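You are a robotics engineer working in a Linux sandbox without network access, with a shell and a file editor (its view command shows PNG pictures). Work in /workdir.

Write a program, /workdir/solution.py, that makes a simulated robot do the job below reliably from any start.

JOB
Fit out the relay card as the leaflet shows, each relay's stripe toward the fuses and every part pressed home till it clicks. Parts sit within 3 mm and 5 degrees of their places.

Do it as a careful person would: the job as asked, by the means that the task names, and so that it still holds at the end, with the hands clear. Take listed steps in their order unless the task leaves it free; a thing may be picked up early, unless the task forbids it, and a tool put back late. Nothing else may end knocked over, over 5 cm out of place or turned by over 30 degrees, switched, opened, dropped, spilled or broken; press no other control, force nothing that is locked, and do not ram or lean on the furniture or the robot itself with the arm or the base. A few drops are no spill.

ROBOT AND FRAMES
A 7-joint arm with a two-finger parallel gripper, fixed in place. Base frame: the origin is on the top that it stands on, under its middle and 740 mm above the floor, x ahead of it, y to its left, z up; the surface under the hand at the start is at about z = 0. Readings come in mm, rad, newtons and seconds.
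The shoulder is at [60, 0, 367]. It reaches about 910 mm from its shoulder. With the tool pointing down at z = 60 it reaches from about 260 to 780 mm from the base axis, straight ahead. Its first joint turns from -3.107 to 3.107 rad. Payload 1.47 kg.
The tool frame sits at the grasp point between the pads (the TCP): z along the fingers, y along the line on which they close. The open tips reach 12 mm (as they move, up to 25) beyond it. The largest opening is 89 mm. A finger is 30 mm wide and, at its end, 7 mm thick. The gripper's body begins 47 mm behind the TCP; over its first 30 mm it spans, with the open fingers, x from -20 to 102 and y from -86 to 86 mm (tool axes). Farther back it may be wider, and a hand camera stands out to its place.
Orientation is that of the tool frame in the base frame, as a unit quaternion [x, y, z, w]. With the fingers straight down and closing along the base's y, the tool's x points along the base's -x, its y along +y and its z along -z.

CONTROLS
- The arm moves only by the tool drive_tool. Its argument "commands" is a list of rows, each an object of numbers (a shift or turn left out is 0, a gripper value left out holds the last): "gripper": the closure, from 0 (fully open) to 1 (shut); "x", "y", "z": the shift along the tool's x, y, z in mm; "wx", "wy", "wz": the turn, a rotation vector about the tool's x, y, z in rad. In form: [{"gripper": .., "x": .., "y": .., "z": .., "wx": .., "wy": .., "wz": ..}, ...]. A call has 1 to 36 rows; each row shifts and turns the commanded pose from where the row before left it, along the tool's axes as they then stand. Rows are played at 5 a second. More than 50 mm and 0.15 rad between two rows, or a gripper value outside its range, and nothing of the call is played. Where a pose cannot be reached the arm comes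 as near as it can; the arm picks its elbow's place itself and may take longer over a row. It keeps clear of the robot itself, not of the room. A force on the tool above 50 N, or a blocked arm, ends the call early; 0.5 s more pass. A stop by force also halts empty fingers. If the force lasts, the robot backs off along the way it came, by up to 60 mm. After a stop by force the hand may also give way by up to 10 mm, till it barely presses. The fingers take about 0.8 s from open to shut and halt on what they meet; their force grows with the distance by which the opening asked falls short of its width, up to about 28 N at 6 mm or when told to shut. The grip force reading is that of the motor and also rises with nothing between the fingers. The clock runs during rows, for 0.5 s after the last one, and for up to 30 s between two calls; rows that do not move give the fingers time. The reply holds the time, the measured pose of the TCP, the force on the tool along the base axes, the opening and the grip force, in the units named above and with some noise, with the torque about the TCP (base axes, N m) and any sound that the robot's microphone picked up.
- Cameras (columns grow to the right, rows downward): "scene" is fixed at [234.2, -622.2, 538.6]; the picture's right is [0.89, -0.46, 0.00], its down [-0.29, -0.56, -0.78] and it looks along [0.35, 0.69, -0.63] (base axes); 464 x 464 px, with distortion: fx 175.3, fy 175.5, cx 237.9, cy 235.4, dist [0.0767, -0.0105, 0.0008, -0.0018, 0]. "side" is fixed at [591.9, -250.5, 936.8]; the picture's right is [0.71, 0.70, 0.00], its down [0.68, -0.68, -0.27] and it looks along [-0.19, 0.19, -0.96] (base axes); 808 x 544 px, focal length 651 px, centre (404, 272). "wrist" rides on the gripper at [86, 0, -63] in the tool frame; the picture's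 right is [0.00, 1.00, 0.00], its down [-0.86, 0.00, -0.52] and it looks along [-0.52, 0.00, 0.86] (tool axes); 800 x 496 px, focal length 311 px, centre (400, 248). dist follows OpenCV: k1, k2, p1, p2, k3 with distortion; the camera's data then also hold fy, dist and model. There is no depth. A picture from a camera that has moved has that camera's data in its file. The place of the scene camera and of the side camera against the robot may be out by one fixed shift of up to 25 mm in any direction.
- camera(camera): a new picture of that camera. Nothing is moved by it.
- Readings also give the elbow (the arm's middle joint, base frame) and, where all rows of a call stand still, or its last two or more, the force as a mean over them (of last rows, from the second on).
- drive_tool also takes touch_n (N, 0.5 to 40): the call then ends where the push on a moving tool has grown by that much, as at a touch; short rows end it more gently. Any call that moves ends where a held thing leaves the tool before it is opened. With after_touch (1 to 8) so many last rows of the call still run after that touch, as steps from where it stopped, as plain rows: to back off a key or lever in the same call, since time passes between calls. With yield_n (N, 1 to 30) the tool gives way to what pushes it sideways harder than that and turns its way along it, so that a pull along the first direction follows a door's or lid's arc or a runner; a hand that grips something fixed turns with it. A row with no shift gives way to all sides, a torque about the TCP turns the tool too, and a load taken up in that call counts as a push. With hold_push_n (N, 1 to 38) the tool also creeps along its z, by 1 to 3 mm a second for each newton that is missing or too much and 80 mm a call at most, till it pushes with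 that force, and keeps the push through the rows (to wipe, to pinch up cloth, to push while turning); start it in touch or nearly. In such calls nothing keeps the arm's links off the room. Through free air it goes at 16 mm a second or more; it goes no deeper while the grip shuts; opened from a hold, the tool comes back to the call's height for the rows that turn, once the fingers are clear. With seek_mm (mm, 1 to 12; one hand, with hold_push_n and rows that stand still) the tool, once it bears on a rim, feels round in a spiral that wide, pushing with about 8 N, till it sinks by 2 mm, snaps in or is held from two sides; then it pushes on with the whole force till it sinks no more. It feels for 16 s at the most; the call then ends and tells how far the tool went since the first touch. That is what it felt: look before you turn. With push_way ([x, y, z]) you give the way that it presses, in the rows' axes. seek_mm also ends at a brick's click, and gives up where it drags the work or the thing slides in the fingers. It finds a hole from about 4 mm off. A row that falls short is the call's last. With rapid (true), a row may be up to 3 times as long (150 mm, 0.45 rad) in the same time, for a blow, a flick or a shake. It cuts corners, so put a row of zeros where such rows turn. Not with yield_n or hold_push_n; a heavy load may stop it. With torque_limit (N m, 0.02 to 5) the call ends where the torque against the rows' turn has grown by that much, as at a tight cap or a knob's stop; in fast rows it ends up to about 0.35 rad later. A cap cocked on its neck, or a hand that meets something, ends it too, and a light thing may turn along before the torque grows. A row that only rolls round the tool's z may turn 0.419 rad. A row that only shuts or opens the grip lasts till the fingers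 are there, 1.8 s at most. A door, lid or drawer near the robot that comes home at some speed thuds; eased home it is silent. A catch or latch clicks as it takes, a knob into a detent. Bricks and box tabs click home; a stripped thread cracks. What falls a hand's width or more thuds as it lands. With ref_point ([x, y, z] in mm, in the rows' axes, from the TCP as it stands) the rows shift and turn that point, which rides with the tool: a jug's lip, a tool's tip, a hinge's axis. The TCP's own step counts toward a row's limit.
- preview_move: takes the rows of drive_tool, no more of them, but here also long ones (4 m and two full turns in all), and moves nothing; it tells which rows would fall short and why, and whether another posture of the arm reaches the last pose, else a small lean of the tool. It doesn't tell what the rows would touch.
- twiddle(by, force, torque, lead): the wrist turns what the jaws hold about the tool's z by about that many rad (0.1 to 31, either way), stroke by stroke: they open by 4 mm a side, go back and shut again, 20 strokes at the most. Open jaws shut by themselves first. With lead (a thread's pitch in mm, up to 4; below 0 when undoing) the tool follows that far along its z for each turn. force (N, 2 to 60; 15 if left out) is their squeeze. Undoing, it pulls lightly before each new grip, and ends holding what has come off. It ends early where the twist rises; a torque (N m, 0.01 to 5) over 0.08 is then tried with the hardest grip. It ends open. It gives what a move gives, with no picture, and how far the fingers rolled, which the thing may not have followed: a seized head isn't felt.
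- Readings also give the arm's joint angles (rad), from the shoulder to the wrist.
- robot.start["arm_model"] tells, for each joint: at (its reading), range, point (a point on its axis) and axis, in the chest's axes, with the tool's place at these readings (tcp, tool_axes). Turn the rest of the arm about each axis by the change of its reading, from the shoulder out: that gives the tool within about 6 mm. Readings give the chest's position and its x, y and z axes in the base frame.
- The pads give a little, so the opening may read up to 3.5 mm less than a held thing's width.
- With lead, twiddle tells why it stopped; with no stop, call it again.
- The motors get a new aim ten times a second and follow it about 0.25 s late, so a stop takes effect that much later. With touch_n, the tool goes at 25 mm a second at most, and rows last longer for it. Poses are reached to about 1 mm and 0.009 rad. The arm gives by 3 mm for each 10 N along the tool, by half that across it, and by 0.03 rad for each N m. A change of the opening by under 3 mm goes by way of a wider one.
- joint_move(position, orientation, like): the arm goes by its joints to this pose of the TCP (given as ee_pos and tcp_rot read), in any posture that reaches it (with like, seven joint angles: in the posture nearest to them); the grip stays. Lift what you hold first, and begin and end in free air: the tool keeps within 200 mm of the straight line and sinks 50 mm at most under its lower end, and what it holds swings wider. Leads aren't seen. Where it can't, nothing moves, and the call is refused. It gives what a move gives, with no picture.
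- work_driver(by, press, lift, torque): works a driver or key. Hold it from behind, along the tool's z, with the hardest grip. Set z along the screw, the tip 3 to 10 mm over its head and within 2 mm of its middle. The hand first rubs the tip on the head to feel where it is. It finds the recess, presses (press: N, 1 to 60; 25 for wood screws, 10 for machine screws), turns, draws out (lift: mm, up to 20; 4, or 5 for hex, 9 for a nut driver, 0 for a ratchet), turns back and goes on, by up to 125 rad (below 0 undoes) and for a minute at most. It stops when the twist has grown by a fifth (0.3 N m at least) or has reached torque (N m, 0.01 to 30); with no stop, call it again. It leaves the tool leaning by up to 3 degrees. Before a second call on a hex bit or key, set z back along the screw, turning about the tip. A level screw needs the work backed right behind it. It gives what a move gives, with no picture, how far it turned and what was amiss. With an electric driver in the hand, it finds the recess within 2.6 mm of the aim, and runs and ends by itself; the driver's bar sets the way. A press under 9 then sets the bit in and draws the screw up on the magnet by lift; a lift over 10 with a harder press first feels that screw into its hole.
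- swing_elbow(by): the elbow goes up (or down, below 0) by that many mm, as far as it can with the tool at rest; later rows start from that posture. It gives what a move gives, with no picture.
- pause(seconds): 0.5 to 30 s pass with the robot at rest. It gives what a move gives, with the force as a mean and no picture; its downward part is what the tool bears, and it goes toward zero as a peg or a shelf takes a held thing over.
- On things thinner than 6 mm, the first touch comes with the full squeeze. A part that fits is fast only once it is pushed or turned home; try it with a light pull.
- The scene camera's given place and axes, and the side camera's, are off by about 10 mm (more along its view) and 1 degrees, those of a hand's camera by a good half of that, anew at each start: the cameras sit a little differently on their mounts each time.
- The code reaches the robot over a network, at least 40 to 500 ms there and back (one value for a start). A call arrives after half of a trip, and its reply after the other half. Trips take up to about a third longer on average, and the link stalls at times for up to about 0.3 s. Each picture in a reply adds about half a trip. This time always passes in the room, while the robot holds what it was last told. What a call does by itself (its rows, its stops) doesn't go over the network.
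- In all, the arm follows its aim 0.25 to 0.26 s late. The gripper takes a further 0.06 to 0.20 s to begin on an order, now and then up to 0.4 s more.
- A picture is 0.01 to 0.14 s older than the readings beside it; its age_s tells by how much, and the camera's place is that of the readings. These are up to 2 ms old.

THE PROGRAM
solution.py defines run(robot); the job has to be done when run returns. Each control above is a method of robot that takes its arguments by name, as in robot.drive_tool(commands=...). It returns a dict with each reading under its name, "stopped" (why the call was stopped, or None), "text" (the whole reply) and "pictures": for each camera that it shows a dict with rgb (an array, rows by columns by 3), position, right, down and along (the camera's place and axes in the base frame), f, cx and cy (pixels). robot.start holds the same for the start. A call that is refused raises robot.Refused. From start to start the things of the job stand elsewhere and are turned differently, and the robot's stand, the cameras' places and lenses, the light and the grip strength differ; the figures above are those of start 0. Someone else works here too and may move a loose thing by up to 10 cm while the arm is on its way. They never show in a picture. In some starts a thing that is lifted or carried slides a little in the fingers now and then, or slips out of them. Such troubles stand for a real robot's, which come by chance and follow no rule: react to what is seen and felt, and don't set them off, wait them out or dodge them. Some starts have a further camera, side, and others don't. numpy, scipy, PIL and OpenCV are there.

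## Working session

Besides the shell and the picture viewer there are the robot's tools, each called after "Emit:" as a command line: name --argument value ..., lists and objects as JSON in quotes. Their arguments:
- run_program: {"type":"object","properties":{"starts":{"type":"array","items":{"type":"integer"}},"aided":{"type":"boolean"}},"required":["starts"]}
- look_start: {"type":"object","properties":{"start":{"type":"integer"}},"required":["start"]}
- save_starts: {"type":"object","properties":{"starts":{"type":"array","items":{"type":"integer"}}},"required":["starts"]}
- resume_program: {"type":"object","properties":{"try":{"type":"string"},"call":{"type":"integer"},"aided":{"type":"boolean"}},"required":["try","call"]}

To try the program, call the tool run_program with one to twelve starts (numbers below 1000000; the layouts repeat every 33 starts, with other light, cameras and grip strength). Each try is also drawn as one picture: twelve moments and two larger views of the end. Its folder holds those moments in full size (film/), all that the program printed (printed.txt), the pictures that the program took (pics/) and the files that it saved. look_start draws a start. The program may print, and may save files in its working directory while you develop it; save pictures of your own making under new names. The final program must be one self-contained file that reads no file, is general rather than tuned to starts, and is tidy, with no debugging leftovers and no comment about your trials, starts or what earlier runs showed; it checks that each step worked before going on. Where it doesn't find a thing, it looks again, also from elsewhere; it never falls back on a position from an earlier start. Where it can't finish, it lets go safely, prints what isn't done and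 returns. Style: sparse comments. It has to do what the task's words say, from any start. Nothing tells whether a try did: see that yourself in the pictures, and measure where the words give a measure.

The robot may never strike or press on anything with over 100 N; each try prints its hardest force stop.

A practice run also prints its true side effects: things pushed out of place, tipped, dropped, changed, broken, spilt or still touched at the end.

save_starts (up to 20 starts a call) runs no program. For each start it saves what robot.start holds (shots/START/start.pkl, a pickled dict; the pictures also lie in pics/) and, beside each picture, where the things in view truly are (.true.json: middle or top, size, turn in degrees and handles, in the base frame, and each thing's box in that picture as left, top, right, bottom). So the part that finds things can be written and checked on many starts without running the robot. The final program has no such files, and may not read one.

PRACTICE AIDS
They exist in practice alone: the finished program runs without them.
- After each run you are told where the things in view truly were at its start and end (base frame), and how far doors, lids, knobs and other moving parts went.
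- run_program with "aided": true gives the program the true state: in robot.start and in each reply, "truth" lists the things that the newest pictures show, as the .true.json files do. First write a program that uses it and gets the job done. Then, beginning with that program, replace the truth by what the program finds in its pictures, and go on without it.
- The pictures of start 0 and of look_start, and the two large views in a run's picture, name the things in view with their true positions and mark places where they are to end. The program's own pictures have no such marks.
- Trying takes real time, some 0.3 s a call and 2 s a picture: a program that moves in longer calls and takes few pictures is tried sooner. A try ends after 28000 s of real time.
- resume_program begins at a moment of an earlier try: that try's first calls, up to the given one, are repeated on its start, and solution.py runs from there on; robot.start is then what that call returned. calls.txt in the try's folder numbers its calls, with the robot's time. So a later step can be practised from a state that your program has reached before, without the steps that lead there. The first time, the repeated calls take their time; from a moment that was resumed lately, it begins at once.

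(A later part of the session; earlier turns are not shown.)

```bash
cd /workdir/dev; cat src/c_arm.py x_debug.py
```

```text
# ---------------------------------------------------------------- the arm

OPEN = 88.7
SAFE = 105
BASE = [(frame(), [box((-175, 141), (-132, 217), (66, 101)), box((-140, 100), (-95, 180), (0, 70)),
                   block(60, 0, 140, 140, (100, 440)), block(-110, 173, 110, 110, (100, 1200))])]


def reach(gap):
    """How far the finger tips stand beyond the TCP."""
    return np.sqrt(55 ** 2 - (gap / 2 - 8.5) ** 2) - 30


def fingers(gap, shut=None):
    """The fingers' boxes in the tool frame, with the room they sweep as they shut."""
    shut = gap if shut is None else shut
    tip, back = max(reach(gap), reach(shut)), min(reach(gap), reach(shut))
    steps = ((7, back - 7, tip), (13, back - 24, tip - 6.5), (22, back - 42, tip - 23), (34, back - 72, tip - 40))
    return [box(15, (s * gap / 2, s * (gap / 2 + t)), (a, b)) for s in (-1, 1) for t, a, b in steps]


def palm(gap):
    wide = max(52, gap / 2 + 42)
    return [box(21, wide, (-80, -45)), box(39, wide, (-160, -76)), box((20, 103), 27, (-115, -46))]


class Kinematics:
    LINKS = np.array([110, 75, 65, 65, 65, 75, 50, 50, 50])

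    def __init__(self, start):
        model = start['arm_model']
        chest = frame(np.array(start['chest axes']).T, start['chest position'])
        self.rest = np.array(model['at'])
        self.low, self.high = np.array(model['range']).T + [[.1], [-.1]]
        self.high[3] -= .15
        self.point = carry(chest, np.array(model['point']))
        self.axis = unit(np.array(model['axis']) @ chest[:3, :3].T)
        self.tool = chest @ frame(Rot.from_matrix(np.array(model['tool_axes']).T).as_matrix(), model['tcp'])

    def forward(self, q):
        """Tool poses, joint points and Jacobians for rows of joint angles."""
        R, t, points, axes = np.tile(EYE, (len(q), 1, 1)), np.zeros((len(q), 3)), [], []
        for p, a, d in zip(self.point, self.axis, (q - self.rest).T[..., None, None]):
            points.append(R @ p + t)
            axes.append(R @ a)
            K = np.cross(EYE, a)
            R = R @ (EYE + np.sin(d) * K + (1 - np.cos(d)) * (K @ K))
            t = points[-1] - R @ p
        T, points, axes = frame(R, t) @ self.tool, np.stack(points, 1), np.stack(axes, 1)
        J = np.concatenate([np.cross(axes, T[:, None, :3, 3] - points) / 300, axes], 2)
        return T, points, J.swapaxes(1, 2)

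    def follow(self, goals, q, rounds=12, relax=0):
        """Joint angles near q that reach the goals, and whether they do so away from singular postures."""
        for i in range(rounds + 1):
            T, _, J = self.forward(q)
            miss = np.hstack([(goals - T)[:, :3, 3] / 300, rotvec(goals @ inv(T))])
            JJ = J @ J.swapaxes(1, 2)
            if i == rounds:
                return q, (norm(miss) < .004) & (np.linalg.eigvalsh(JJ)[:, 0] > .06 ** 2)
            drift = np.zeros_like(q)
            if i < relax:
                drift = .3 * (np.clip(q, self.low + .3, self.high - .3) - q)
                drift[:, 2] -= .25 * q[:, 2]
            rest = miss[..., None] - J @ drift[..., None]
            step = drift + (J.swapaxes(1, 2) @ np.linalg.solve(JJ + 2e-3 * np.eye(6), rest))[..., 0]
            q = np.clip(q + step / np.maximum(1, 2 * np.abs(step).max(1, keepdims=True)), self.low, self.high)

    def room(self, q, solids):
        """Gap between the arm's links and the solids."""
        T, P, _ = self.forward(q)
        balls = [P[:, 3] + s * (P[:, 5] - P[:, 3]) for s in np.linspace(0, 1, 6)]
        balls += [at(T, -d * Z) for d in (170, 210, 255)]
        gaps = distance(np.stack(balls, 1), solids) - self.LINKS
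        return gaps[:, 1:].min(1)

    def rises(self, T, q):
        """Whether the tool can go straight up from T, in a posture near q."""
        return self.follow(shifted(T, Z * [[0], [45], [90]]), np.tile(q, (3, 1)))[1].all()

    def solve(self, goals, solids):
        """The most natural posture for each goal and its cost, which is infinite out of reach."""
        wrists = grid([-1.2, 1.2], [.9], [-2.1, 0, 2.1])
        n, goals = len(wrists), np.repeat(goals, len(wrists), 0)
        centre = at(goals, -200 * Z) - self.point[0]
        q = np.zeros((len(goals), 7))
        q[:, 0], q[:, 1], q[:, 3] = np.arctan2(centre[:, 1], centre[:, 0]), .3, 2
        q[:, 4:] = np.tile(wrists, (len(goals) // n, 1))
        q, ok = self.follow(goals, q, 28, 20)
        cramped = np.maximum(0, .35 - np.minimum(q - self.low, self.high - q)).sum(1)
        cost = 1.5 * np.abs(q[:, 2]) + .3 * np.abs(q[:, 4]) + 6 * cramped + 2 * np.maximum(0, 1 - q[:, 3])
        cost = np.where(ok & (self.room(q, solids) > 5), cost, np.inf).reshape(-1, n)
        return q.reshape(-1, n, 7)[np.arange(len(cost)), cost.argmin(1)], cost.min(1)


class Arm:
    """Moves the tool and keeps track of the commanded pose, on which the rows of drive_tool build."""

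    def __init__(self, robot):
        self.robot, self.now = robot, robot.start
        self.kin = Kinematics(robot.start)
        self.aim = self.pose
        self.load = []
        self.clicked = False

    @property
    def pose(self):
        return frame(Rot.from_quat(self.now['tcp_rot']).as_matrix(), self.now['ee_pos'])

    @property
    def q(self):
        return np.array(self.now['joint angles'])

    @property
    def gap(self):
        return self.now['finger_gap']

    @property
    def force(self):
        return np.array(self.now.get('mean force', self.now['contact_force']))

    @property
    def boxes(self):
        return fingers(self.gap) + palm(self.gap) + self.load

    def listen(self, reply):
        self.clicked |= any(sound in str(reply.get('heard')) for sound in ('snap', 'click'))

    def call(self, name, **args):
        self.now = getattr(self.robot, name)(**args)
        self.listen(self.now)
        return self.now['stopped']

    def line(self, goal, step=40., gap=None, still=0, **guard):
        """Goes straight to the goal; returns why it stopped short, if it did."""
        start = self.aim
        shift, turn = (goal - start)[:3, 3], rotvec(inv(start) @ goal)
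        n = int(np.ceil(max(norm(shift) / step, norm(turn) / .14, 1)))
        rows = [dict(zip(('x', 'y', 'z', 'wx', 'wy', 'wz'), map(float, np.r_[shift @ R, turn] / n)))
                for R in start[:3, :3] @ rot(np.arange(n)[:, None] / n * turn)]
        if gap is not None:
            rows[0]['gripper'] = float(np.clip(1 - gap / OPEN, 0, 1))
        rows += [{'x': 0.}] * still
        for i in range(0, len(rows), 36):
            stopped = self.call('drive_tool', commands=rows[i:i + 36], **guard)
            if stopped:
                self.aim = self.pose
                if "row's line" in stopped:
                    done = np.clip((self.aim - start)[:3, 3] @ shift / (shift @ shift + 1e-9), 0, 1)
                    self.aim = frame(start[:3, :3] @ rot(done * turn), start[:3, 3] + done * shift)
                return stopped
        self.aim = goal
        return None

    def must(self, goal, step=40., **how):
        stopped = self.line(goal, step, **how)
        if stopped:
            raise Trouble(stopped)

    def settle(self, goal, within):
        """Takes out what the finger tips still miss of the goal."""
        for _ in range(4):
            if norm(at(self.pose, 30 * Z) - at(goal, 30 * Z)) > within:
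                self.aim = self.pose
                self.must(goal, still=1)

    def grip(self, gap):
        return self.line(self.aim, gap=gap, still=4)

    def raised(self, T, height=SAFE):
        return shifted(T, Z * max(0, height - carry(T, corners(self.boxes))[:, 2].min()))

    def rise(self):
        for _ in range(2):
            if self.raised(self.aim, SAFE - 3)[2, 3] > self.aim[2, 3]:
                self.line(self.raised(self.aim), 25)

    def route(self, start, end, solids):
        """Joint waypoints from start to end that keep clear of the solids."""
        def gaps(q):
            return np.minimum(clearance(self.kin.forward(q)[0], self.boxes, solids, 25.), self.kin.room(q, solids))

        need = min(20, gaps(np.array([start, end])).min() - 1.5)
        rng = np.random.default_rng(0)
        middle = (start + end) / 2
        vias = middle + rng.normal(size=(150, 7)) * [.3, .4, .1, .4, .4, .4, .5] * rng.random((150, 1)) * 1.6
        vias = np.clip(np.vstack([middle, vias[np.argsort(norm(vias - middle))]]), self.kin.low, self.kin.high)
        for via in [middle] + list(vias[gaps(vias) > need]):
            if gaps(np.vstack([np.linspace(start, via, 25), np.linspace(via, end, 25)])).min() > need:
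                way = []
                for a, b in [(start, end)] if via is middle else [(start, via), (via, end)]:
                    n = int(np.ceil((np.abs(b - a) / [.9, 1, 1, 1.2, 1.8, 1.8, 3]).max() + 1e-6))
                    way += list(np.linspace(a, b, n + 1)[1:])
                return way
        raise Unreachable('there is no free way')

    def travel(self, goal, q, solids):
        """Lifts the hand over the work, swings it across by its joints and lowers it to the goal."""
        self.rise()
        top = self.raised(goal)
        q = self.kin.follow(top[None], q[None])[0][0]
        way = self.route(self.q, q, solids + [(frame(), [box(2000, 2000, (-50, 62))])])
        for T, q in zip(list(self.kin.forward(np.array(way))[0][:-1]) + [top], way):
            try:
                stopped = self.call('joint_move', position=T[:3, 3].tolist(), like=q.tolist(),
                                    orientation=Rot.from_matrix(T[:3, :3]).as_quat().tolist())
            except self.robot.Refused:
                raise Unreachable('the arm cannot swing there') from None
            self.aim = self.pose if stopped else T
            if stopped:
                raise Trouble(stopped)
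        self.must(goal, 20, still=2)


import pickle, time, traceback
LOG, TXT, DEPTH, T0 = [], open('trace.txt', 'w', buffering=1), [0], time.time()
np.set_printoptions(precision=1, suppress=True, linewidth=250)
def note(*a): print(' ' * DEPTH[0], *a, file=TXT)
def brief(x):
    if isinstance(x, Part): return x.name
    if isinstance(x, Plan): return 'Plan c%.1f w%d g%d tilt%.0f at%s way%s' % (x.cost, x.width, x.gap, np.degrees(lean(x.grip)), x.grip[:3, 3], x.way)
    if isinstance(x, np.ndarray) and x.shape == (4, 4): return 'T%s r%s' % (x[:3, 3], np.degrees(rotvec(x)))
    if isinstance(x, View): return 'V%d' % x.n
    if isinstance(x, Kind): return ''
    if isinstance(x, (list, tuple)): return '[' + ' '.join(brief(y) for y in x) + ']' if len(x) < 7 and not (len(x) and isinstance(x[0], tuple)) else '..'
    if isinstance(x, (float, np.floating)): return '%.2f' % x
    return str(x)[:40] if not isinstance(x, (Job, Lookout, Scene, Arm)) else ''
def pack(x):
    if isinstance(x, Part): return ('part', x.name)
    if isinstance(x, View): return ('view', x.n)
    if isinstance(x, (list, tuple)): return [pack(y) for y in x]
    return x if isinstance(x, (np.ndarray, float, int, str, bool, np.generic)) else None
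JOB = []
def state():
    s = JOB[0].scene if JOB else None
    return s and dict(card=s.card, board=s.board, leaflet=s.leaflet, parts={p.name: (p.pose, p.home) for p in s.parts}, mount=JOB[0].eye.mount, white=JOB[0].eye.white)
def trace(owner, name, enter=True):
    f = owner[name] if isinstance(owner, dict) else getattr(owner, name)
    def g(*a, **k):
        t = time.time(); head = name + ' ' + ' '.join(brief(x) for x in a)
        rec = dict(f=name, args=pack(a), state=state()); LOG.append(rec)
        if enter: note(head)
        DEPTH[0] += 1
        try:
            r = f(*a, **k)
        except Exception as e:
            note('!!', name, repr(e)); raise
        finally:
            DEPTH[0] -= 1
        rec['out'] = pack(r)
        if r is not None or not enter: note('=' + name if enter else head, '->', brief(r), '%.0fs' % (time.time() - t))
        return r
    owner.__setitem__(name, g) if isinstance(owner, dict) else setattr(owner, name, g)
for n in 'pick let_go set_down insert drive_home press attempt'.split(): trace(Job, n)
for n in 'orient survey hunt locate inspect still_there seek_card'.split(): trace(Lookout, n)
for n in 'follow_card in_hand'.split(): trace(Lookout, n, False)
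for n in 'plan misfit'.split(): trace(Scene, n, False)
for n in 'search find_board find_leaflet agreement'.split(): trace(globals(), n, False)
_rate = rate
def rate(shape, poses, views, sigma, *a):
    r = _rate(shape, poses, views, sigma, *a)
    if sigma == 1. and sys._getframe(1).f_code.co_name != 'judge': note('rate', ' '.join('%.2f' % x for x in r))
    return r
import sys
_snap, VIEWS = Lookout.snap, []
def snap(self):
    v = _snap(self); v.n = len(VIEWS); VIEWS.append(dict(hand=v.hand, gap=self.arm.gap, picture=LAST[0], call=N[0])); note('snap V%d call %d' % (v.n, N[0])); return v
Lookout.snap = snap
View.n = -1
LAST, N = [None], [0]
class Spy:
    def __init__(s, r): s.r, s.start, s.Refused = r, r.start, r.Refused
    def __getattr__(s, name):
        def f(**k):
            try: r = getattr(s.r, name)(**k)
            except s.Refused as e: note('REFUSED', name, e); raise
            N[0] += 1
            if name == 'camera':
                LAST[0] = dict(r['pictures']['wrist']); LAST[0]['rgb'] = cv2.imencode('.png', LAST[0]['rgb'])[1]; LAST[0]['truth'] = r.get('truth')
                if r.get('heard'): note('HEARD', r['heard'])
            else:
                LOG.append(dict(f=name, args=k, out={a: b for a, b in r.items() if a not in ('text', 'truth', 'pictures')}, n=N[0]))
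                if r['stopped'] or r.get('heard') or r['ee_pos'][2] < 100 or 'touch_n' in k:
                    note('#%d' % N[0], name[:5], 'n%d' % len(k.get('commands', [])), k.get('touch_n', ''), np.array(r['ee_pos']), 'F', np.array(r['contact_force']), 'g', r['finger_gap'], r['grasp_force'], (r['stopped'] or '')[:70], r.get('heard') or '')
            return r
        return f
_run, _init = run, Job.__init__
def init(self, robot): _init(self, robot); JOB.append(self)
Job.__init__ = init
def run(robot):
    try:
        _run(Spy(robot))
    except Exception:
        traceback.print_exc(file=TXT); print(traceback.format_exc()[-700:])
    finally:
        pickle.dump(dict(log=LOG, views=VIEWS, start=robot.start, end=state()), open('log.pkl', 'wb'))
        print('calls', N[0], 'views', len(VIEWS), 'real %.0f cpu %.0f' % (time.time() - T0, time.process_time()), 'sim', JOB[0].arm.now['time_s'])
```

```bash
cd /workdir/dev; cat src/d_see.py
```

```text
# ---------------------------------------------------------------- seeing

# Hue, its tolerance and the least saturation of the coloured parts.
HUES = {'orange': (23, 11, .55), 'blue': (224, 13, .42), 'red': (358, 13, .25), 'yellow': (48, 9, .45),
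        'green': (133, 20, .28)}


def sample(image, uv, how=cv2.INTER_LINEAR):
    """The image at the pixel positions; zero outside it."""
    spots = np.clip(uv, -9, 9999).astype(np.float32).reshape(-1, 2)
    rows = np.resize(spots, (len(spots) // 512 + 1, 512, 2))
    values = cv2.remap(image, rows, None, how).reshape((-1,) + image.shape[2:])
    return values[:len(spots)].reshape(uv.shape[:-1] + image.shape[2:])


def blur(image, sigma):
    return cv2.GaussianBlur(image.astype(np.float32), (0, 0), sigma)


def whiteness(rgb):
    """The colour cast, from the brighter and paler pixels."""
    px = rgb[::4, ::4].reshape(-1, 3) + 1.
    px = px[(px.min(1) >= np.percentile(px.min(1), 60)) & (px.max(1) <= max(250, np.percentile(px.max(1), 80)))]
    return np.median(px / px.mean(1, keepdims=True), 0)


class View:
    """A picture with its camera, and the hand's pose and opening if the camera rides on it."""

    def __init__(self, picture, white=None):
        self.white = whiteness(picture['rgb']) if white is None else white
        self.rgb = blur(picture['rgb'] / self.white, .6)
        axes = Rot.from_matrix(np.array([picture['right'], picture['down'], picture['along']]).T).as_matrix()
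        self.pose = frame(axes, picture['position'])
        self.f = np.array([picture['f'], picture.get('fy', picture['f'])])
        self.centre = np.array([picture['cx'], picture['cy']]) - .5
        self.bend = picture.get('dist', (0, 0))[:2]
        self.hand, self.blinds, self.maps = None, [], {}

    @property
    def eye(self):
        return self.pose[:3, 3]

    def project(self, P):
        Q = (P - self.eye) @ self.pose[:3, :3]
        u = Q[..., :2] / np.maximum(Q[..., 2:], 1e-3)
        if any(self.bend):
            r = np.minimum((u * u).sum(-1, keepdims=True), 4)
            u = u * (1 + self.bend[0] * r + self.bend[1] * r * r)
        return u * self.f + self.centre

    def shows(self, P, solids=(), border=5):
        uv = self.project(P)
        inside = ((uv > border) & (uv < np.array(self.rgb.shape[1::-1]) - 1 - border)).all(-1)
        return inside & ~hidden(P, self.eye, self.blinds + list(solids))

    def free(self, solids):
        """A mask of the pixels in which neither the fingers nor the solids hide the table."""
        h, w = self.rgb.shape[:2]
        uv = grid(np.arange(2, h, 5), np.arange(2, w, 5))[:, ::-1]
        rays = np.c_[(uv - self.centre) / self.f, np.ones(len(uv))] @ self.pose[:3, :3].T
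        ground = self.eye + rays * (10 - self.eye[2]) / np.minimum(rays[:, 2:], -.05)
        free = ~hidden(ground, self.eye, self.blinds + solids).reshape(len(range(2, h, 5)), -1)
        return cv2.erode(cv2.resize(free.astype(np.float32), (w, h)), np.ones((5, 5)))

    def lines(self, sigma):
        """Thin edges as vectors of twice their direction, spread out by sigma."""
        if 0 not in self.maps:
            tone = np.sqrt(self.rgb + 4)
            gx, gy = (cv2.Sobel(tone, cv2.CV_32F, *d, scale=1 / 8) for d in ((1, 0), (0, 1)))
            twice = np.dstack([(gx * gx - gy * gy).sum(2), 2 * (gx * gy).sum(2)])
            size, way = np.sqrt(norm(twice)), np.arctan2(twice[..., 1], twice[..., 0]) / 2
            dx, dy = ((1000 * size * f(way)).astype(np.int16) for f in (np.cos, np.sin))
            thin = cv2.Canny(dx, dy, 60, 110, L2gradient=True) > 0
            self.maps[0] = unit(twice) * (thin * np.minimum(size / .35, 1))[..., None]
        if sigma not in self.maps:
            self.maps[sigma] = blur(self.maps[0] * 2.5 * sigma, sigma)
        return self.maps[sigma]

    def paints(self, colour):
        """How far each pixel looks like the part's body, a dark mark or metal, from -1 to 1."""
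        if colour not in self.maps:
            hue, _, value = cv2.cvtColor(self.rgb, cv2.COLOR_RGB2HSV).transpose(2, 0, 1)
            rich = (value - self.rgb.min(2)) / (value + 8)
            pale = (.17 - rich) * 14
            if colour in HUES:
                middle, wide, least = HUES[colour]
                body = np.minimum(3 - 3 * np.abs((hue - middle + 180) % 360 - 180) / wide, (rich - least) * 10)
            else:
                body = np.minimum(np.minimum(pale, (value - 35) / 15), self.odd() * 1.3 - .3)
            around = cv2.dilate(blur(value, 1.5), np.ones((9, 9)))
            dark = np.minimum((.6 - value / (around + 1)) * 6, (110 - value) / 20)
            brass = np.minimum(3 - np.abs(hue - 42) / 5, (rich - .45) * 8)
            metal = np.maximum(brass, np.minimum(pale, self.odd() * 1.3 - .3))
            self.maps[colour] = np.clip(np.dstack([body, dark, metal]), -1, 1).astype(np.float32)
        return self.maps[colour]

    def odd(self):
        """How far each pixel differs from its surroundings, from 0 to 1."""
        if 'odd' not in self.maps:
            small = np.clip(self.rgb[::4, ::4], 0, 255).astype(np.uint8)
            ground = cv2.resize(cv2.medianBlur(small, 27), self.rgb.shape[1::-1])
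            self.maps['odd'] = np.minimum(norm(np.log((self.rgb + 10) / (ground + 10.))) / .3, 1)
        return self.maps['odd']


def rate(shape, poses, views, sigma, colour=None, solids=None):
    """How well each pose explains the views' edges and colours; about 1 for each when it does fully."""
    total = np.zeros(len(poses))
    for v in views:
        eye = at(inv(poses), v.eye)
        P, shown = shape.outline(eye)
        uv = v.project(carry(poses, P))
        if solids is not None:
            shown &= ~hidden(P, eye[:, None], [(frame(), shape.boxes)]) & v.shows(carry(poses, P), solids)
        way = v.project(carry(poses, P + shape.along)) - uv
        weight = shown * norm(way) * shape.length
        tx, ty = np.moveaxis(unit(way), -1, 0)
        match = (sample(v.lines(sigma), uv) * np.stack([ty * ty - tx * tx, -2 * tx * ty], -1)).sum(-1)
        total += (weight * np.minimum(match, 1)).sum(1) / (weight.sum(1) + 20)
        if colour:
            weight = shape.area * np.maximum(0, (unit(eye[:, None] - shape.skin) * shape.normal).sum(-1))
            usual, P = shape.area.sum() / 4, carry(poses, shape.skin)
            if solids is not None:
                weight *= ~hidden(shape.skin, eye[:, None], [(frame(), shape.boxes)]) & v.shows(P, solids)
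            match = sample(v.paints(colour), v.project(P))[:, np.arange(len(shape.paint)), shape.paint]
            total += (weight * match * np.where(shape.paint == DARK, 3, 1)).sum(1) / usual
    return total / max(len(views), 1)


def climb(poses, score, spread, rounds=8, tries=16, shrink=.78):
    """Improves each pose by random steps; returns the poses, best first, with their scores."""
    rng, n = np.random.default_rng(1), len(poses)
    for i in range(rounds):
        steps = rng.normal(size=(n, tries, 6)) * spread * shrink ** i * (rng.random((n, tries, 6)) < .6)
        steps[:, 0] = 0
        trial = nudged(poses[:, None], steps)
        scores = score(trial.reshape(-1, 4, 4)).reshape(n, tries)
        poses = trial[np.arange(n), scores.argmax(1)]
    order = np.argsort(-scores.max(1))
    return poses[order], scores.max(1)[order]


def measure(shape, T, view, radius, shown):
    """Finds the shape's edges in the view, to a fraction of a pixel.

    Returns the edge points, the gradient of their miss in space, the miss in pixels and a weight.
    """
    P, facing = shape.outline(at(inv(T), view.eye))
    P, along = carry(T, P)[shown & facing], shape.along[shown & facing] @ T[:3, :3].T
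    uv = view.project(P)
    way = unit(view.project(P + along) - uv)
    normal, s = way[:, ::-1] * [-1, 1], np.arange(-radius - 1, radius + 1.01, .5)
    across = uv[:, None] + normal[:, None] * s[:, None]
    profile = sum(sample(view.rgb, across + k * way[:, None], cv2.INTER_CUBIC) for k in (-1.3, 0, 1.3)) / 3
    slope, s = norm(profile[:, 2:] - profile[:, :-2]), s[2:-2]
    a, b, c = slope[:, :-2], slope[:, 1:-1], slope[:, 2:]
    merit = ((b >= a) & (b > c) & (b > 3)) * np.minimum(b, 35) * np.exp(-(s / radius) ** 2)
    best = np.arange(len(P)), merit.argmax(1)
    miss = (s + .25 * (a - c) / np.minimum(a - 2 * b + c, -1e-6))[best]
    depth = (P - view.eye) @ view.pose[:3, 2]
    pull = np.c_[normal * view.f, -(normal * (uv - view.centre)).sum(1)] @ view.pose[:3, :3].T / depth[:, None]
    return P, pull, miss, (merit[best] > 0) * np.minimum(b[best] / 15, 1)


def in_sight(shape, T, view, solids):
    return view.shows(carry(T, shape.edge), list(solids) + [(T, shape.boxes)])


def refine(shape, T, views, solids=(), radii=(4, 3, 2, 2, 1.5, 1.5), slack=(9, 9, 9, .3, .3, .3), axes=EYE):
    """Fits the pose to the edges; slack is how far it may well be from T, along and about the axes."""
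    shown, first = [in_sight(shape, T, v, solids) for v in views], T
    turn = np.kron(np.eye(2), axes)
    prior = turn @ np.diag(np.array(slack, float) ** -2) @ turn.T
    for radius in radii:
        found = [measure(shape, T, v, radius, s) for v, s in zip(views, shown)]
        P, pull, miss, weight = map(np.concatenate, zip(*found))
        J = np.c_[pull, np.cross(P - T[:3, 3], pull)]
        gone, step = np.r_[(T - first)[:3, 3], rotvec(T @ inv(first))], np.zeros(6)
        for _ in range(4):
            A = J.T * weight / (1 + ((miss - J @ step) * 4 / radius) ** 2)
            step = np.linalg.solve(A @ J + prior, A @ miss - prior @ gone)
        T = nudged(T, step)
    return T


def search(kind, colour, guess, views, solids, spread=3., known=None):
    """The pose of a part near the guessed place, its rating, and that of the best different pose."""
    rng, n = np.random.default_rng(2), 1500
    rests = rot([0 * Z, X * np.pi / 2, Y * np.pi / 2])[rng.integers(3, size=n)]
    tilts = rng.normal(size=(n, 3)) * [1, 1, 0] * rng.choice([0, 0, .2, .6], (n, 1))
    tries = frame(rot(tilts) @ rot(rng.random((n, 1)) * np.pi * Z) @ rests, guess + rng.normal(size=(n, 3)) * spread)
    grain = min(3., round(3 * views[0].f[0] / norm(views[0].eye - guess)) / 2 + .5)
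    tries = tries[np.argsort(-rate(kind.rough, tries, views, grain, colour))[:20]]
    tries = climb(tries, lambda T: rate(kind.rough, T, views, grain, colour), [2.5] * 3 + [.2] * 3, 6, 12)[0]
    tries = climb(tries[:8], lambda T: rate(kind.rough, T, views, 1.2, colour), [1] * 3 + [.08] * 3, 5, 12)[0]
    bodies = []
    for T in tries:
        if len(bodies) < 3 and all(mismatch(T @ kind.turns[:, None] @ kind.alike, B).min() > 4 for B in bodies):
            bodies.append(T)
    solids = nearby(solids, guess)
    tries = np.concatenate([T @ kind.alike for T in bodies] + ([] if known is None else [known[None]]))
    tries = tries[np.argsort(-rate(kind.shape, tries, views, 1.5, colour, solids))[:5]]
    tries = np.array([refine(kind.shape, T, views, solids, (3, 2, 2, 1.5, 1.5)) for T in tries])
    scores = judge(kind, colour, tries, views, solids)
    best = tries[scores.argmax()]
    return best, scores.max(), scores[mismatch(tries[:, None] @ kind.turns, best).min(1) > 8].max(initial=0)


def judge(kind, colour, poses, views, solids):
    """The rating of each pose, less a share if the part would hover or be sunk in something."""
    gap = clearance(poses, kind.boxes, solids)
    plugged = (poses[:, 2, 2] > .98) & (poses[:, 2, 3] > 42)
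    gap = np.where(plugged, np.maximum(gap, clearance(poses, kind.boxes[:1], solids, 0.)), gap)
    return rate(kind.shape, poses, views, 1., colour, solids) - np.maximum(0, np.maximum(-gap - 1.5, gap / 2 - 1)) / 10


def mismatch(A, B):
    """How far apart two poses of a part are, a turn counted at 15 mm from its middle."""
    return norm((A - B)[..., :3, 3]) + 15 * norm(rotvec(A @ inv(B)))


def nearest(views, place):
    return sorted((v for v in views if v.shows(place[None], BASE, 20)[0]), key=lambda v: norm(v.eye - place))[:3]


def nearby(solids, place, within=70):
    """Those boxes of the solids that come near the place."""
    kept = [(T, [b for b in boxes if distance(place, [(T, [b])]) < within]) for T, boxes in solids]
    return [s for s in kept if s[1]]


def sight(card, view, solids):
    """The card's pose as one view has it, sought widely around the given one."""
    steps = grid(*[np.arange(-24, 25, 6)] * 2, np.arange(-36, 37, 12), [-.035, 0, .035])
    tries = nudged(card, np.c_[steps[:, :3] @ view.pose[:3, :3].T, steps[:, 3:] * Z])
    tries = tries[np.argsort(-rate(ROUGH_CARD, tries, [view], 3.))[:12]]
    tries = climb(tries, lambda T: rate(ROUGH_CARD, T, [view], 2.), [3, 3, 5, .02, .02, .02], 6)[0][:4]
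    tries = np.array([refine(CARD, T, [view], solids) for T in tries])
    return tries[rate(CARD, tries, [view], 1.).argmax()]


def calibrate(card, mount, views, solids):
    """The card's pose and the camera's true mount, from views in which the hand is turned differently."""
    marks = corners(CARD.boxes[:3])
    seen = [carry(inv(v.pose) @ sight(card, v, solids), marks) for v in views]

    def apart(x):
        return np.ravel([carry(v.hand @ mount @ nudged(frame(), x[6:]), s) - carry(nudged(card, x[:6]), marks)
                         for v, s in zip(views, seen)])

    x = np.zeros(12)
    for loss in 'soft_l1', 'cauchy':
        x = least_squares(apart, x, loss=loss, x_scale=[50, 50, 50, 1, 1, 1] * 2).x
    card, mount = flat(*nudged(card, x[:6])[:3, 3], rotvec(nudged(card, x[:6]))[2]), mount @ nudged(frame(), x[6:])
    damping = np.diag([1, 1, 1, 1e12, 1e12, 1] + [1] * 6) * .01
    for radius in 4, 3, 2, 2, 1.5, 1.5, 1.5:
        rows = []
        for v in views:
            v.pose = v.hand @ mount
            P, pull, miss, weight = measure(CARD, card, v, radius, in_sight(CARD, card, v, solids))
            R = v.pose[:3, :3]
            rows.append(np.c_[pull, np.cross(P - card[:3, 3], pull), -pull @ R, -np.cross(P - v.eye, pull) @ R, miss, weight])
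        rows = np.vstack(rows)
        J, miss, weight, step = rows[:, :12], rows[:, 12], rows[:, 13], np.zeros(12)
        for _ in range(4):
            A = J.T * weight / (1 + ((miss - J @ step) * 4 / radius) ** 2)
            step = np.linalg.solve(A @ J + damping, A @ miss)
        card, mount = nudged(card, step[:6]), mount @ nudged(frame(), step[6:])
    for v in views:
        v.pose = v.hand @ mount
    return card, mount


def agreement(shape, T, view, solids):
    """The share of the shape's edges in sight that the view shows just where they should be."""
    _, _, miss, weight = measure(shape, T, view, 3, in_sight(shape, T, view, solids))
    return ((np.abs(miss) < .7) * weight).sum() / (weight.sum() + 10)


def find_leaflet(card, views):
    """The leaflet's pose, by its outline and its ruled lines, and how well that fits."""
    x, y = grid(np.arange(-150, 151, 4), np.arange(170, 240, 4)).T
    tries = card @ flat(x, y, 0, 0) @ SLOPE
    tries = tries[np.argsort(-rate(LEAFLET, tries, views, 3.))[:8]]
    tries, scores = climb(tries, lambda T: rate(LEAFLET, T, views, 1.5), [3, 3, 0, 0, 0, .02])
    return tries[0], scores[0]


def spot(colour, views, places, solids, most=3):
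    """The likeliest of the places [heights, rows, columns, 3] for a part of this colour, best first."""
    votes, weights = 0, .4
    for v in views:
        free = v.free(solids)
        like = np.maximum(v.paints(colour)[..., 0], 0)
        if colour not in HUES:
            lines = v.lines(0) * free[..., None]
            like = np.minimum(like * 2, 1) * np.minimum((blur(norm(lines), 4) - norm(blur(lines, 4))) / .07, 1)
        seen = sample(np.dstack([like * free, free]), v.project(places))
        seen = np.array([blur(layer, 1.6) for layer in seen])
        votes, weights = votes + seen[..., 0], weights + seen[..., 1]
    votes, found = votes / weights, []
    while len(found) < most and votes.max() > .1:
        found.append(places[np.unravel_index(votes.argmax(), votes.shape)])
        votes[norm((places - found[-1])[..., :2]) < 26] = 0
    return found


def find_board(views):
    """Where the blue board with the card on it lies, roughly, and how well that fits (up to 1)."""
    cell, n = 6, 400
    ground = (grid(np.arange(n), np.arange(n), [n / 2 + 2]) - n / 2) * cell
    blue = 0
    for v in views:
        r, g, b = np.log(v.rgb + 8).transpose(2, 0, 1)
        score = np.where(b - g > .36, -1, np.clip(np.minimum((b - r - .17) * 10, (b - g + .02) * 20), -1, 1))
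        blue = blue + sample(score.astype(np.float32), v.project(ground)).reshape(n, n) / len(views)
    spots = (grid(np.arange(141), np.arange(141), [70]) - 70) * cell
    best = None, -1
    for yaw in np.radians(np.arange(0, 360, 3)):
        x, y, _ = (spots @ rot(yaw * Z)).T
        mask = np.where((abs(x) < 312) & (abs(y - 35) < 132), 1., -1. * (abs(x) < 350) * (abs(y - 35) < 170))
        mask[(abs(x) < 113) & (abs(y) < 68)] = -1.5
        fit = cv2.matchTemplate(blue, (mask / np.abs(mask).sum()).reshape(141, 141).astype(np.float32), cv2.TM_CCORR)
        i, j = np.unravel_index(fit.argmax(), fit.shape)
        if fit[i, j] > best[1]:
            best = flat((i + 70 - n / 2) * cell, (j + 70 - n / 2) * cell, 0, yaw), fit[i, j]
    return best
```

```bash
cd /workdir/dev; cat src/e_plan.py
```

```text
# ---------------------------------------------------------------- the scene and the choice of grips

# A grip is the part's pose in the tool frame.
Plan = collections.namedtuple('Plan', 'cost grip width gap way q')
FACES = frame(rot(np.array([0 * Z, Y, -Y, X, -X, 2 * X]) * np.pi / 2))
# How unwelcome it is to leave a part upright, on each of its sides, or on its head.
RESTS = {RELAY: (0, 6, 6, 6, 6, 12), FUSE: (99, 0, 0, 8, 8, 10), SHORT: (0, 3, 3, 5, 5, 12), LONG: (0, 3, 3, 7, 7, 12)}
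PECKS = [(0, 0), (1.8, 0), (-1.8, 0), (0, 1.8), (0, -1.8), (3.4, 0), (-3.4, 0), (0, 3.4), (0, -3.4)]


class Part:
    def __init__(self, name, kind, colour, x, y):
        self.name, self.kind, self.colour = name, kind, colour
        self.seat = flat(x, y, SOCKETS[kind][2] + kind.half[2], 0)
        self.pose, self.blanks = None, []
        self.sure = self.fell = self.clicked = self.home = False
        self.moves = self.presses = 0


def lean(hands):
    return np.arccos(np.clip(-hands[..., 2, 2], -1, 1))


@functools.cache
def holds(kind, axis):
    """Grips flush with the part's x or y faces: their width, the grips, what each costs, and its family."""
    width, (wide, high) = 2 * kind.half[axis], kind.half[[1 - axis, 2]]
    step, x, z = grid(np.arange(48), np.arange(-24, 25, 4), reach(width) + np.arange(-14, 18, .7)).T
    grips = frame(rot((step[:, None] / 24 + 1) * np.pi * Y), np.c_[x, 0 * x, z])
    face = grid(np.linspace(-1, 1, 25)[1::2] * wide, [0], np.linspace(-1, 1, 25)[1::2] * high)
    P = carry(grips, face)
    touch = np.clip(np.minimum(15 - np.abs(P[..., 0]), reach(width) - P[..., 2]) + .5, 0, 1)
    area = touch.mean(1) * 4 * wide * high
    middle = touch @ face / (touch.sum(1, keepdims=True) + 1e-6)
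    cost = 90 / (area + 1e-6) + np.abs(middle[:, 0]) / 5 + np.abs(middle[:, 2] - high / 4) / 10 + np.abs(x) / 60
    keep = area > 28
    return (width, np.concatenate([grips[keep] @ flat(0, 0, 0, (k - axis) * np.pi / 2) for k in (1, 3)]),
            np.tile(cost[keep], 2), np.r_[step[keep], step[keep] + 48])


def pinches(kind, pose):
    """Like holds, but level grips from any side, on corners or skewed faces: good enough to shift the part."""
    P, found = np.vstack([kind.shape.skin[::3], kind.shape.edge]) @ pose[:3, :3].T, []
    x, height = grid(np.arange(-28, 29, 2), P[:, 2].min() + np.array([1.2, 2, 4, 8, 14])).T
    for family, (yaw, tilt) in enumerate(grid(np.arange(36) * np.pi / 18, np.radians(np.arange(-60, 61, 10)))):
        R = rot(yaw * Z) @ rot((np.pi + tilt) * Y)
        Q, tip = P @ R, (height - x * R[2, 0] + 15 * abs(R[2, 0])) / R[2, 2]
        inset = np.minimum(15 - np.abs(Q[:, 0] - x[:, None]), tip[:, None] - Q[:, 2])
        sides = []
        for y in Q[:, 1], -Q[:, 1]:
            inner, level, outer = (np.where(inset > margin, y, -99).max(1) for margin in (2, 0, -2))
            touch = (inset > 0) & (y > level[:, None] - .8)
            sides.append((level, (outer - inner) / 4, touch @ Q / (touch.sum(1, keepdims=True) + 1e-6)))
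        level, slope, contact = map(np.array, zip(*sides))
        width = level.sum(0)
        askew = np.maximum(slope.max(0), norm((contact[0] - contact[1])[:, ::2]) / np.maximum(width, 1))
        cost = 4 + 8 * askew + norm(contact.mean(0)[:, ::2]) / 5 + 15 / (1 + (inset > 0).mean(1) * 50)
        for k in np.flatnonzero((askew < .36) & (width > 7)):
            hand = frame(R, pose[:3, 3] + R @ [x[k], (level[0, k] - level[1, k]) / 2, tip[k] - reach(width[k])])
            found.append((np.ceil(width[k] / 2) * 2, inv(hand) @ pose, cost[k], family))
    widths, *columns = map(np.array, zip(*found))
    return [(width, *(column[widths == width] for column in columns)) for width in np.unique(widths)]


def resting(kind):
    """The part's poses as it lies at the origin on each of its faces."""
    return shifted(FACES, -Z * carry(FACES, corners(kind.boxes))[..., 2].min(1, keepdims=True))


def ranked(cost):
    """The indices of the finite costs, cheapest first."""
    return np.argsort(cost)[:np.isfinite(cost).sum()]


class Scene:
    """What is known to stand where."""

    def __init__(self, kin, card, doubt=80):
        self.kin, self.card, self.board, self.doubt = kin, card, card, doubt
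        self.leaflet = None
        self.parts = [Part(*step) for step in STEPS]

    def loose(self):
        return [p for p in self.parts if not p.home]

    def move_card(self, card):
        self.card = card
        for p in self.parts:
            if p.home:
                p.pose = card @ p.seat

    def misfit(self, part):
        return mismatch(part.pose @ part.kind.turns, self.card @ part.seat).min()

    def plugged(self, part):
        """Whether the part stands with its legs in its socket."""
        local = inv(self.card @ part.seat) @ part.pose @ part.kind.turns
        return (norm(at(local, -part.kind.half * Z)[0, :2]) < 2.5 and local[0, 2, 3] < part.kind.legs - 2
                and norm(rotvec(local)).min() < .2)

    def ground(self):
        return [(self.board, [box(2000, 2000, (-50, 0)), BOARD.boxes[0]])]

    def tall(self):
        """The robot's stand, the wall with its shelf, and the leaflet or the room in which it may be."""
        d = self.doubt
        room = [box(2000, (410 - d, 900), (0, 2000)), box(2000, (150 - d, 900), (680, 2000))]
        leaflet = self.leaflet, [box(213, (-2, 200), (0, 306))]
        if self.leaflet is None:
            leaflet = self.board @ flat(0, 193 - d, 0, 0) @ SLOPE, [box(310 + d, (0, 200), (0, 315))]
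        return BASE + [(self.board, room), leaflet]

    def things(self, *but, card=True):
        return (self.tall() + [(self.board, BOARD.boxes[1:])] + [(self.card, CARD.boxes)] * card
                + [(p.pose, p.kind.boxes) for p in self.parts if p.pose is not None and p not in but])

    def solids(self, *but):
        return self.ground() + self.things(*but)

    def tightness(self, hands, width, gap, things, least):
        """What it costs to bring the hand so near to things; infinite where it might touch them."""
        cost = np.where(lean(hands) < 1.2, 0, np.inf)
        tips = fingers(gap, width)
        for boxes, solids, need, scale, weight in ((tips, self.ground(), least, .5, .3), (tips, things, least, 2, 2.5),
                                                   (palm(gap), self.ground() + things, 4, 4, 2)):
            i = np.flatnonzero(np.isfinite(cost))
            spare = clearance(hands[i], boxes, solids, need + 3 * scale) - need
            cost[i] += np.where(spare < 0, np.inf, weight * (np.exp(-spare / scale) - .05))
        return cost

    def landings(self, kind, grips, width):
        """For each grip and each face, the part's pose lying on it at the origin, and what that costs."""
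        hands = resting(kind) @ inv(grips)[:, None]
        drop = np.maximum(0, np.maximum(*(need - carry(hands, corners(boxes))[..., 2].min(-1) for boxes, need in
                                          ((fingers(width + 10, width), .8), (palm(width + 10), 8)))))
        cost = RESTS[kind] + 2 * lean(hands) ** 2 + 3 * np.minimum(drop, 2) + drop / 2
        return shifted(resting(kind), drop[..., None] * Z), np.where(lean(hands) < 1.15, cost, np.inf)

    def way_out(self, part, grip, gap, things):
        """A direction in which the open hand can come and the part can leave, if there is one."""
        hand, steps = part.pose @ inv(grip), np.array([[4], [10], [18], [28], [38], [50]])
        boxes = fingers(gap) + palm(gap)
        rub = min(clearance(part.pose[None], part.kind.boxes, things)[0], 1) - 1.5
        for way in unit(Z - hand[2, 1] * hand[:3, 1]), -hand[:3, 2]:
            path = shifted(hand, np.vstack([steps * way, 50 * way + 2 * steps * Z]))
            if (clearance(path, boxes, things).min() > .8 and way[2] > .3
                    and clearance(path @ grip, part.kind.boxes, things).min() > rub):
                return way
        return None

    def options(self, part, pose, direct, around, rough=False):
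        """The best grips of all families, in batches of costs, grips, widths and openings, cheaper ones first."""
        kind, found = part.kind, []
        for width, grips, cost, family in pinches(kind, pose) if rough else (holds(kind, 0), holds(kind, 1)):
            hands = pose @ inv(grips)
            cost = cost + .7 * lean(hands) ** 2 + direct * 2.5 * lean(grips) ** 2
            i = np.flatnonzero((lean(hands) < 1.2) & (lean(grips) < (1.1 if direct else 4)))
            i = i[clearance(hands[i], fingers(width + 6, width)[::4], self.ground(), 2.) >= 1]
            i = i[np.argsort(cost[i])]
            i = np.r_[i[:1500], i[1500::len(i) // 3000 + 1]]
            picks = np.array([self.tightness(hands[i], width, width + extra, around, 1) + charge
                              for extra, charge in ((14, 0), (6, 1.2))])
            free = np.isfinite(picks.min(0))
            i, picks, gaps = i[free], picks.min(0)[free], width + np.array([14, 6])[picks.argmin(0)[free]]
            for goal in self.card @ part.seat @ kind.turns if direct else [None]:
                total = cost[i] + picks + (self.tightness(goal @ inv(grips[i]), width, width + 9, self.things(part), 2.5)
                                           if direct else self.landings(kind, grips[i], width)[1].min(1))
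                best = ranked(total)[np.unique(family[i][ranked(total)], return_index=True)[1]]
                found += [(total[k], grips[i[k]], width, gaps[k], goal) for k in best]
        found.sort(key=lambda option: option[0])
        for first in range(0, len(found), 60):
            cost, grips, widths, gaps, goals = map(np.array, zip(*found[first:first + 60]))
            yield cost + (.6 * self.kin.solve(goals @ inv(grips), self.solids())[1] if direct else 0), grips, widths, gaps

    def plan(self, part, direct, rough=False):
        """The best way to pick the part up: to go straight into its socket, or else to be set down better."""
        things = nearby(self.things(part), part.pose[:3, 3], 260)
        for cost, grips, widths, gaps in self.options(part, part.pose, direct, things, rough):
            hands = part.pose @ inv(grips)
            q, effort = self.kin.solve(hands, self.solids())
            cost = cost + .6 * effort
            for k in ranked(cost):
                way = self.way_out(part, grips[k], gaps[k], things)
                if way is not None and self.kin.rises(shifted(hands[k], 50 * way), q[k]):
                    return Plan(cost[k], grips[k], widths[k], gaps[k], way, q[k])
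        return None

    def seating(self, part, grip, width):
        """The way round in which the held part goes in best, and the arm's posture for it."""
        seats = part.seat @ part.kind.turns
        hands = self.card @ seats @ inv(grip)
        q, effort = self.kin.solve(hands, self.solids())
        for k in ranked(.6 * effort + self.tightness(hands, width, width + 9, self.things(), 1))[:1]:
            return seats[k], q[k]
        raise Trouble('it cannot go in as it is held')

    def free_spots(self, part):
        """A few open spots on the board, and what each costs."""
        spots = carry(self.board, grid(np.arange(-290, 291, 20), np.arange(-75, 146, 20), [9]))
        room, chosen = distance(spots, self.things(part)), []
        cost = (np.abs(norm(spots[:, :2]) - 450) / 80 + 6 * np.exp(-room / 25) + np.where(room < 36, np.inf, 0)
                + 6 * np.exp(-distance(spots + 100 * Z, self.tall()) / 60))
        for k in ranked(cost):
            if len(chosen) < 5 and all(norm(spots[k] - spots[j]) > 80 for j in chosen):
                chosen.append(k)
        return spots[chosen], cost[chosen]

    def places(self, part, grip, width):
        """Poses in which to set the held part down for a good next grip, best first, with the arm's posture."""
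        (spots, charges), things = self.free_spots(part), self.things(part)
        stands = np.concatenate([flat(*spot, np.arange(12) * np.pi / 6) for spot in spots])
        rests, costs = (a[0] for a in self.landings(part.kind, grip[None], width))
        for face in ranked(costs):
            poses, settled = stands @ rests[face], stands @ resting(part.kind)[face]
            q, effort = self.kin.solve(poses @ inv(grip), self.solids())
            later = np.full(len(poses), 14.)
            for cost, grips, widths, _ in itertools.islice(self.options(part, settled[0], True, []), 1):
                for k in ranked(cost)[:10]:
                    hands = settled @ inv(grips[k])
                    later = np.minimum(later, cost[k] + .6 * self.kin.solve(hands, self.solids())[1]
                                       + self.tightness(hands, widths[k], widths[k] + 20, things, .5))
            cost = np.repeat(charges, 12) / 2 + effort / 3 + later
            for k in ranked(cost + self.tightness(poses @ inv(grip), width, width + 10, things, .3)):
                if self.kin.rises(poses[k] @ inv(grip), q[k]):
                    yield poses[k], q[k]
```

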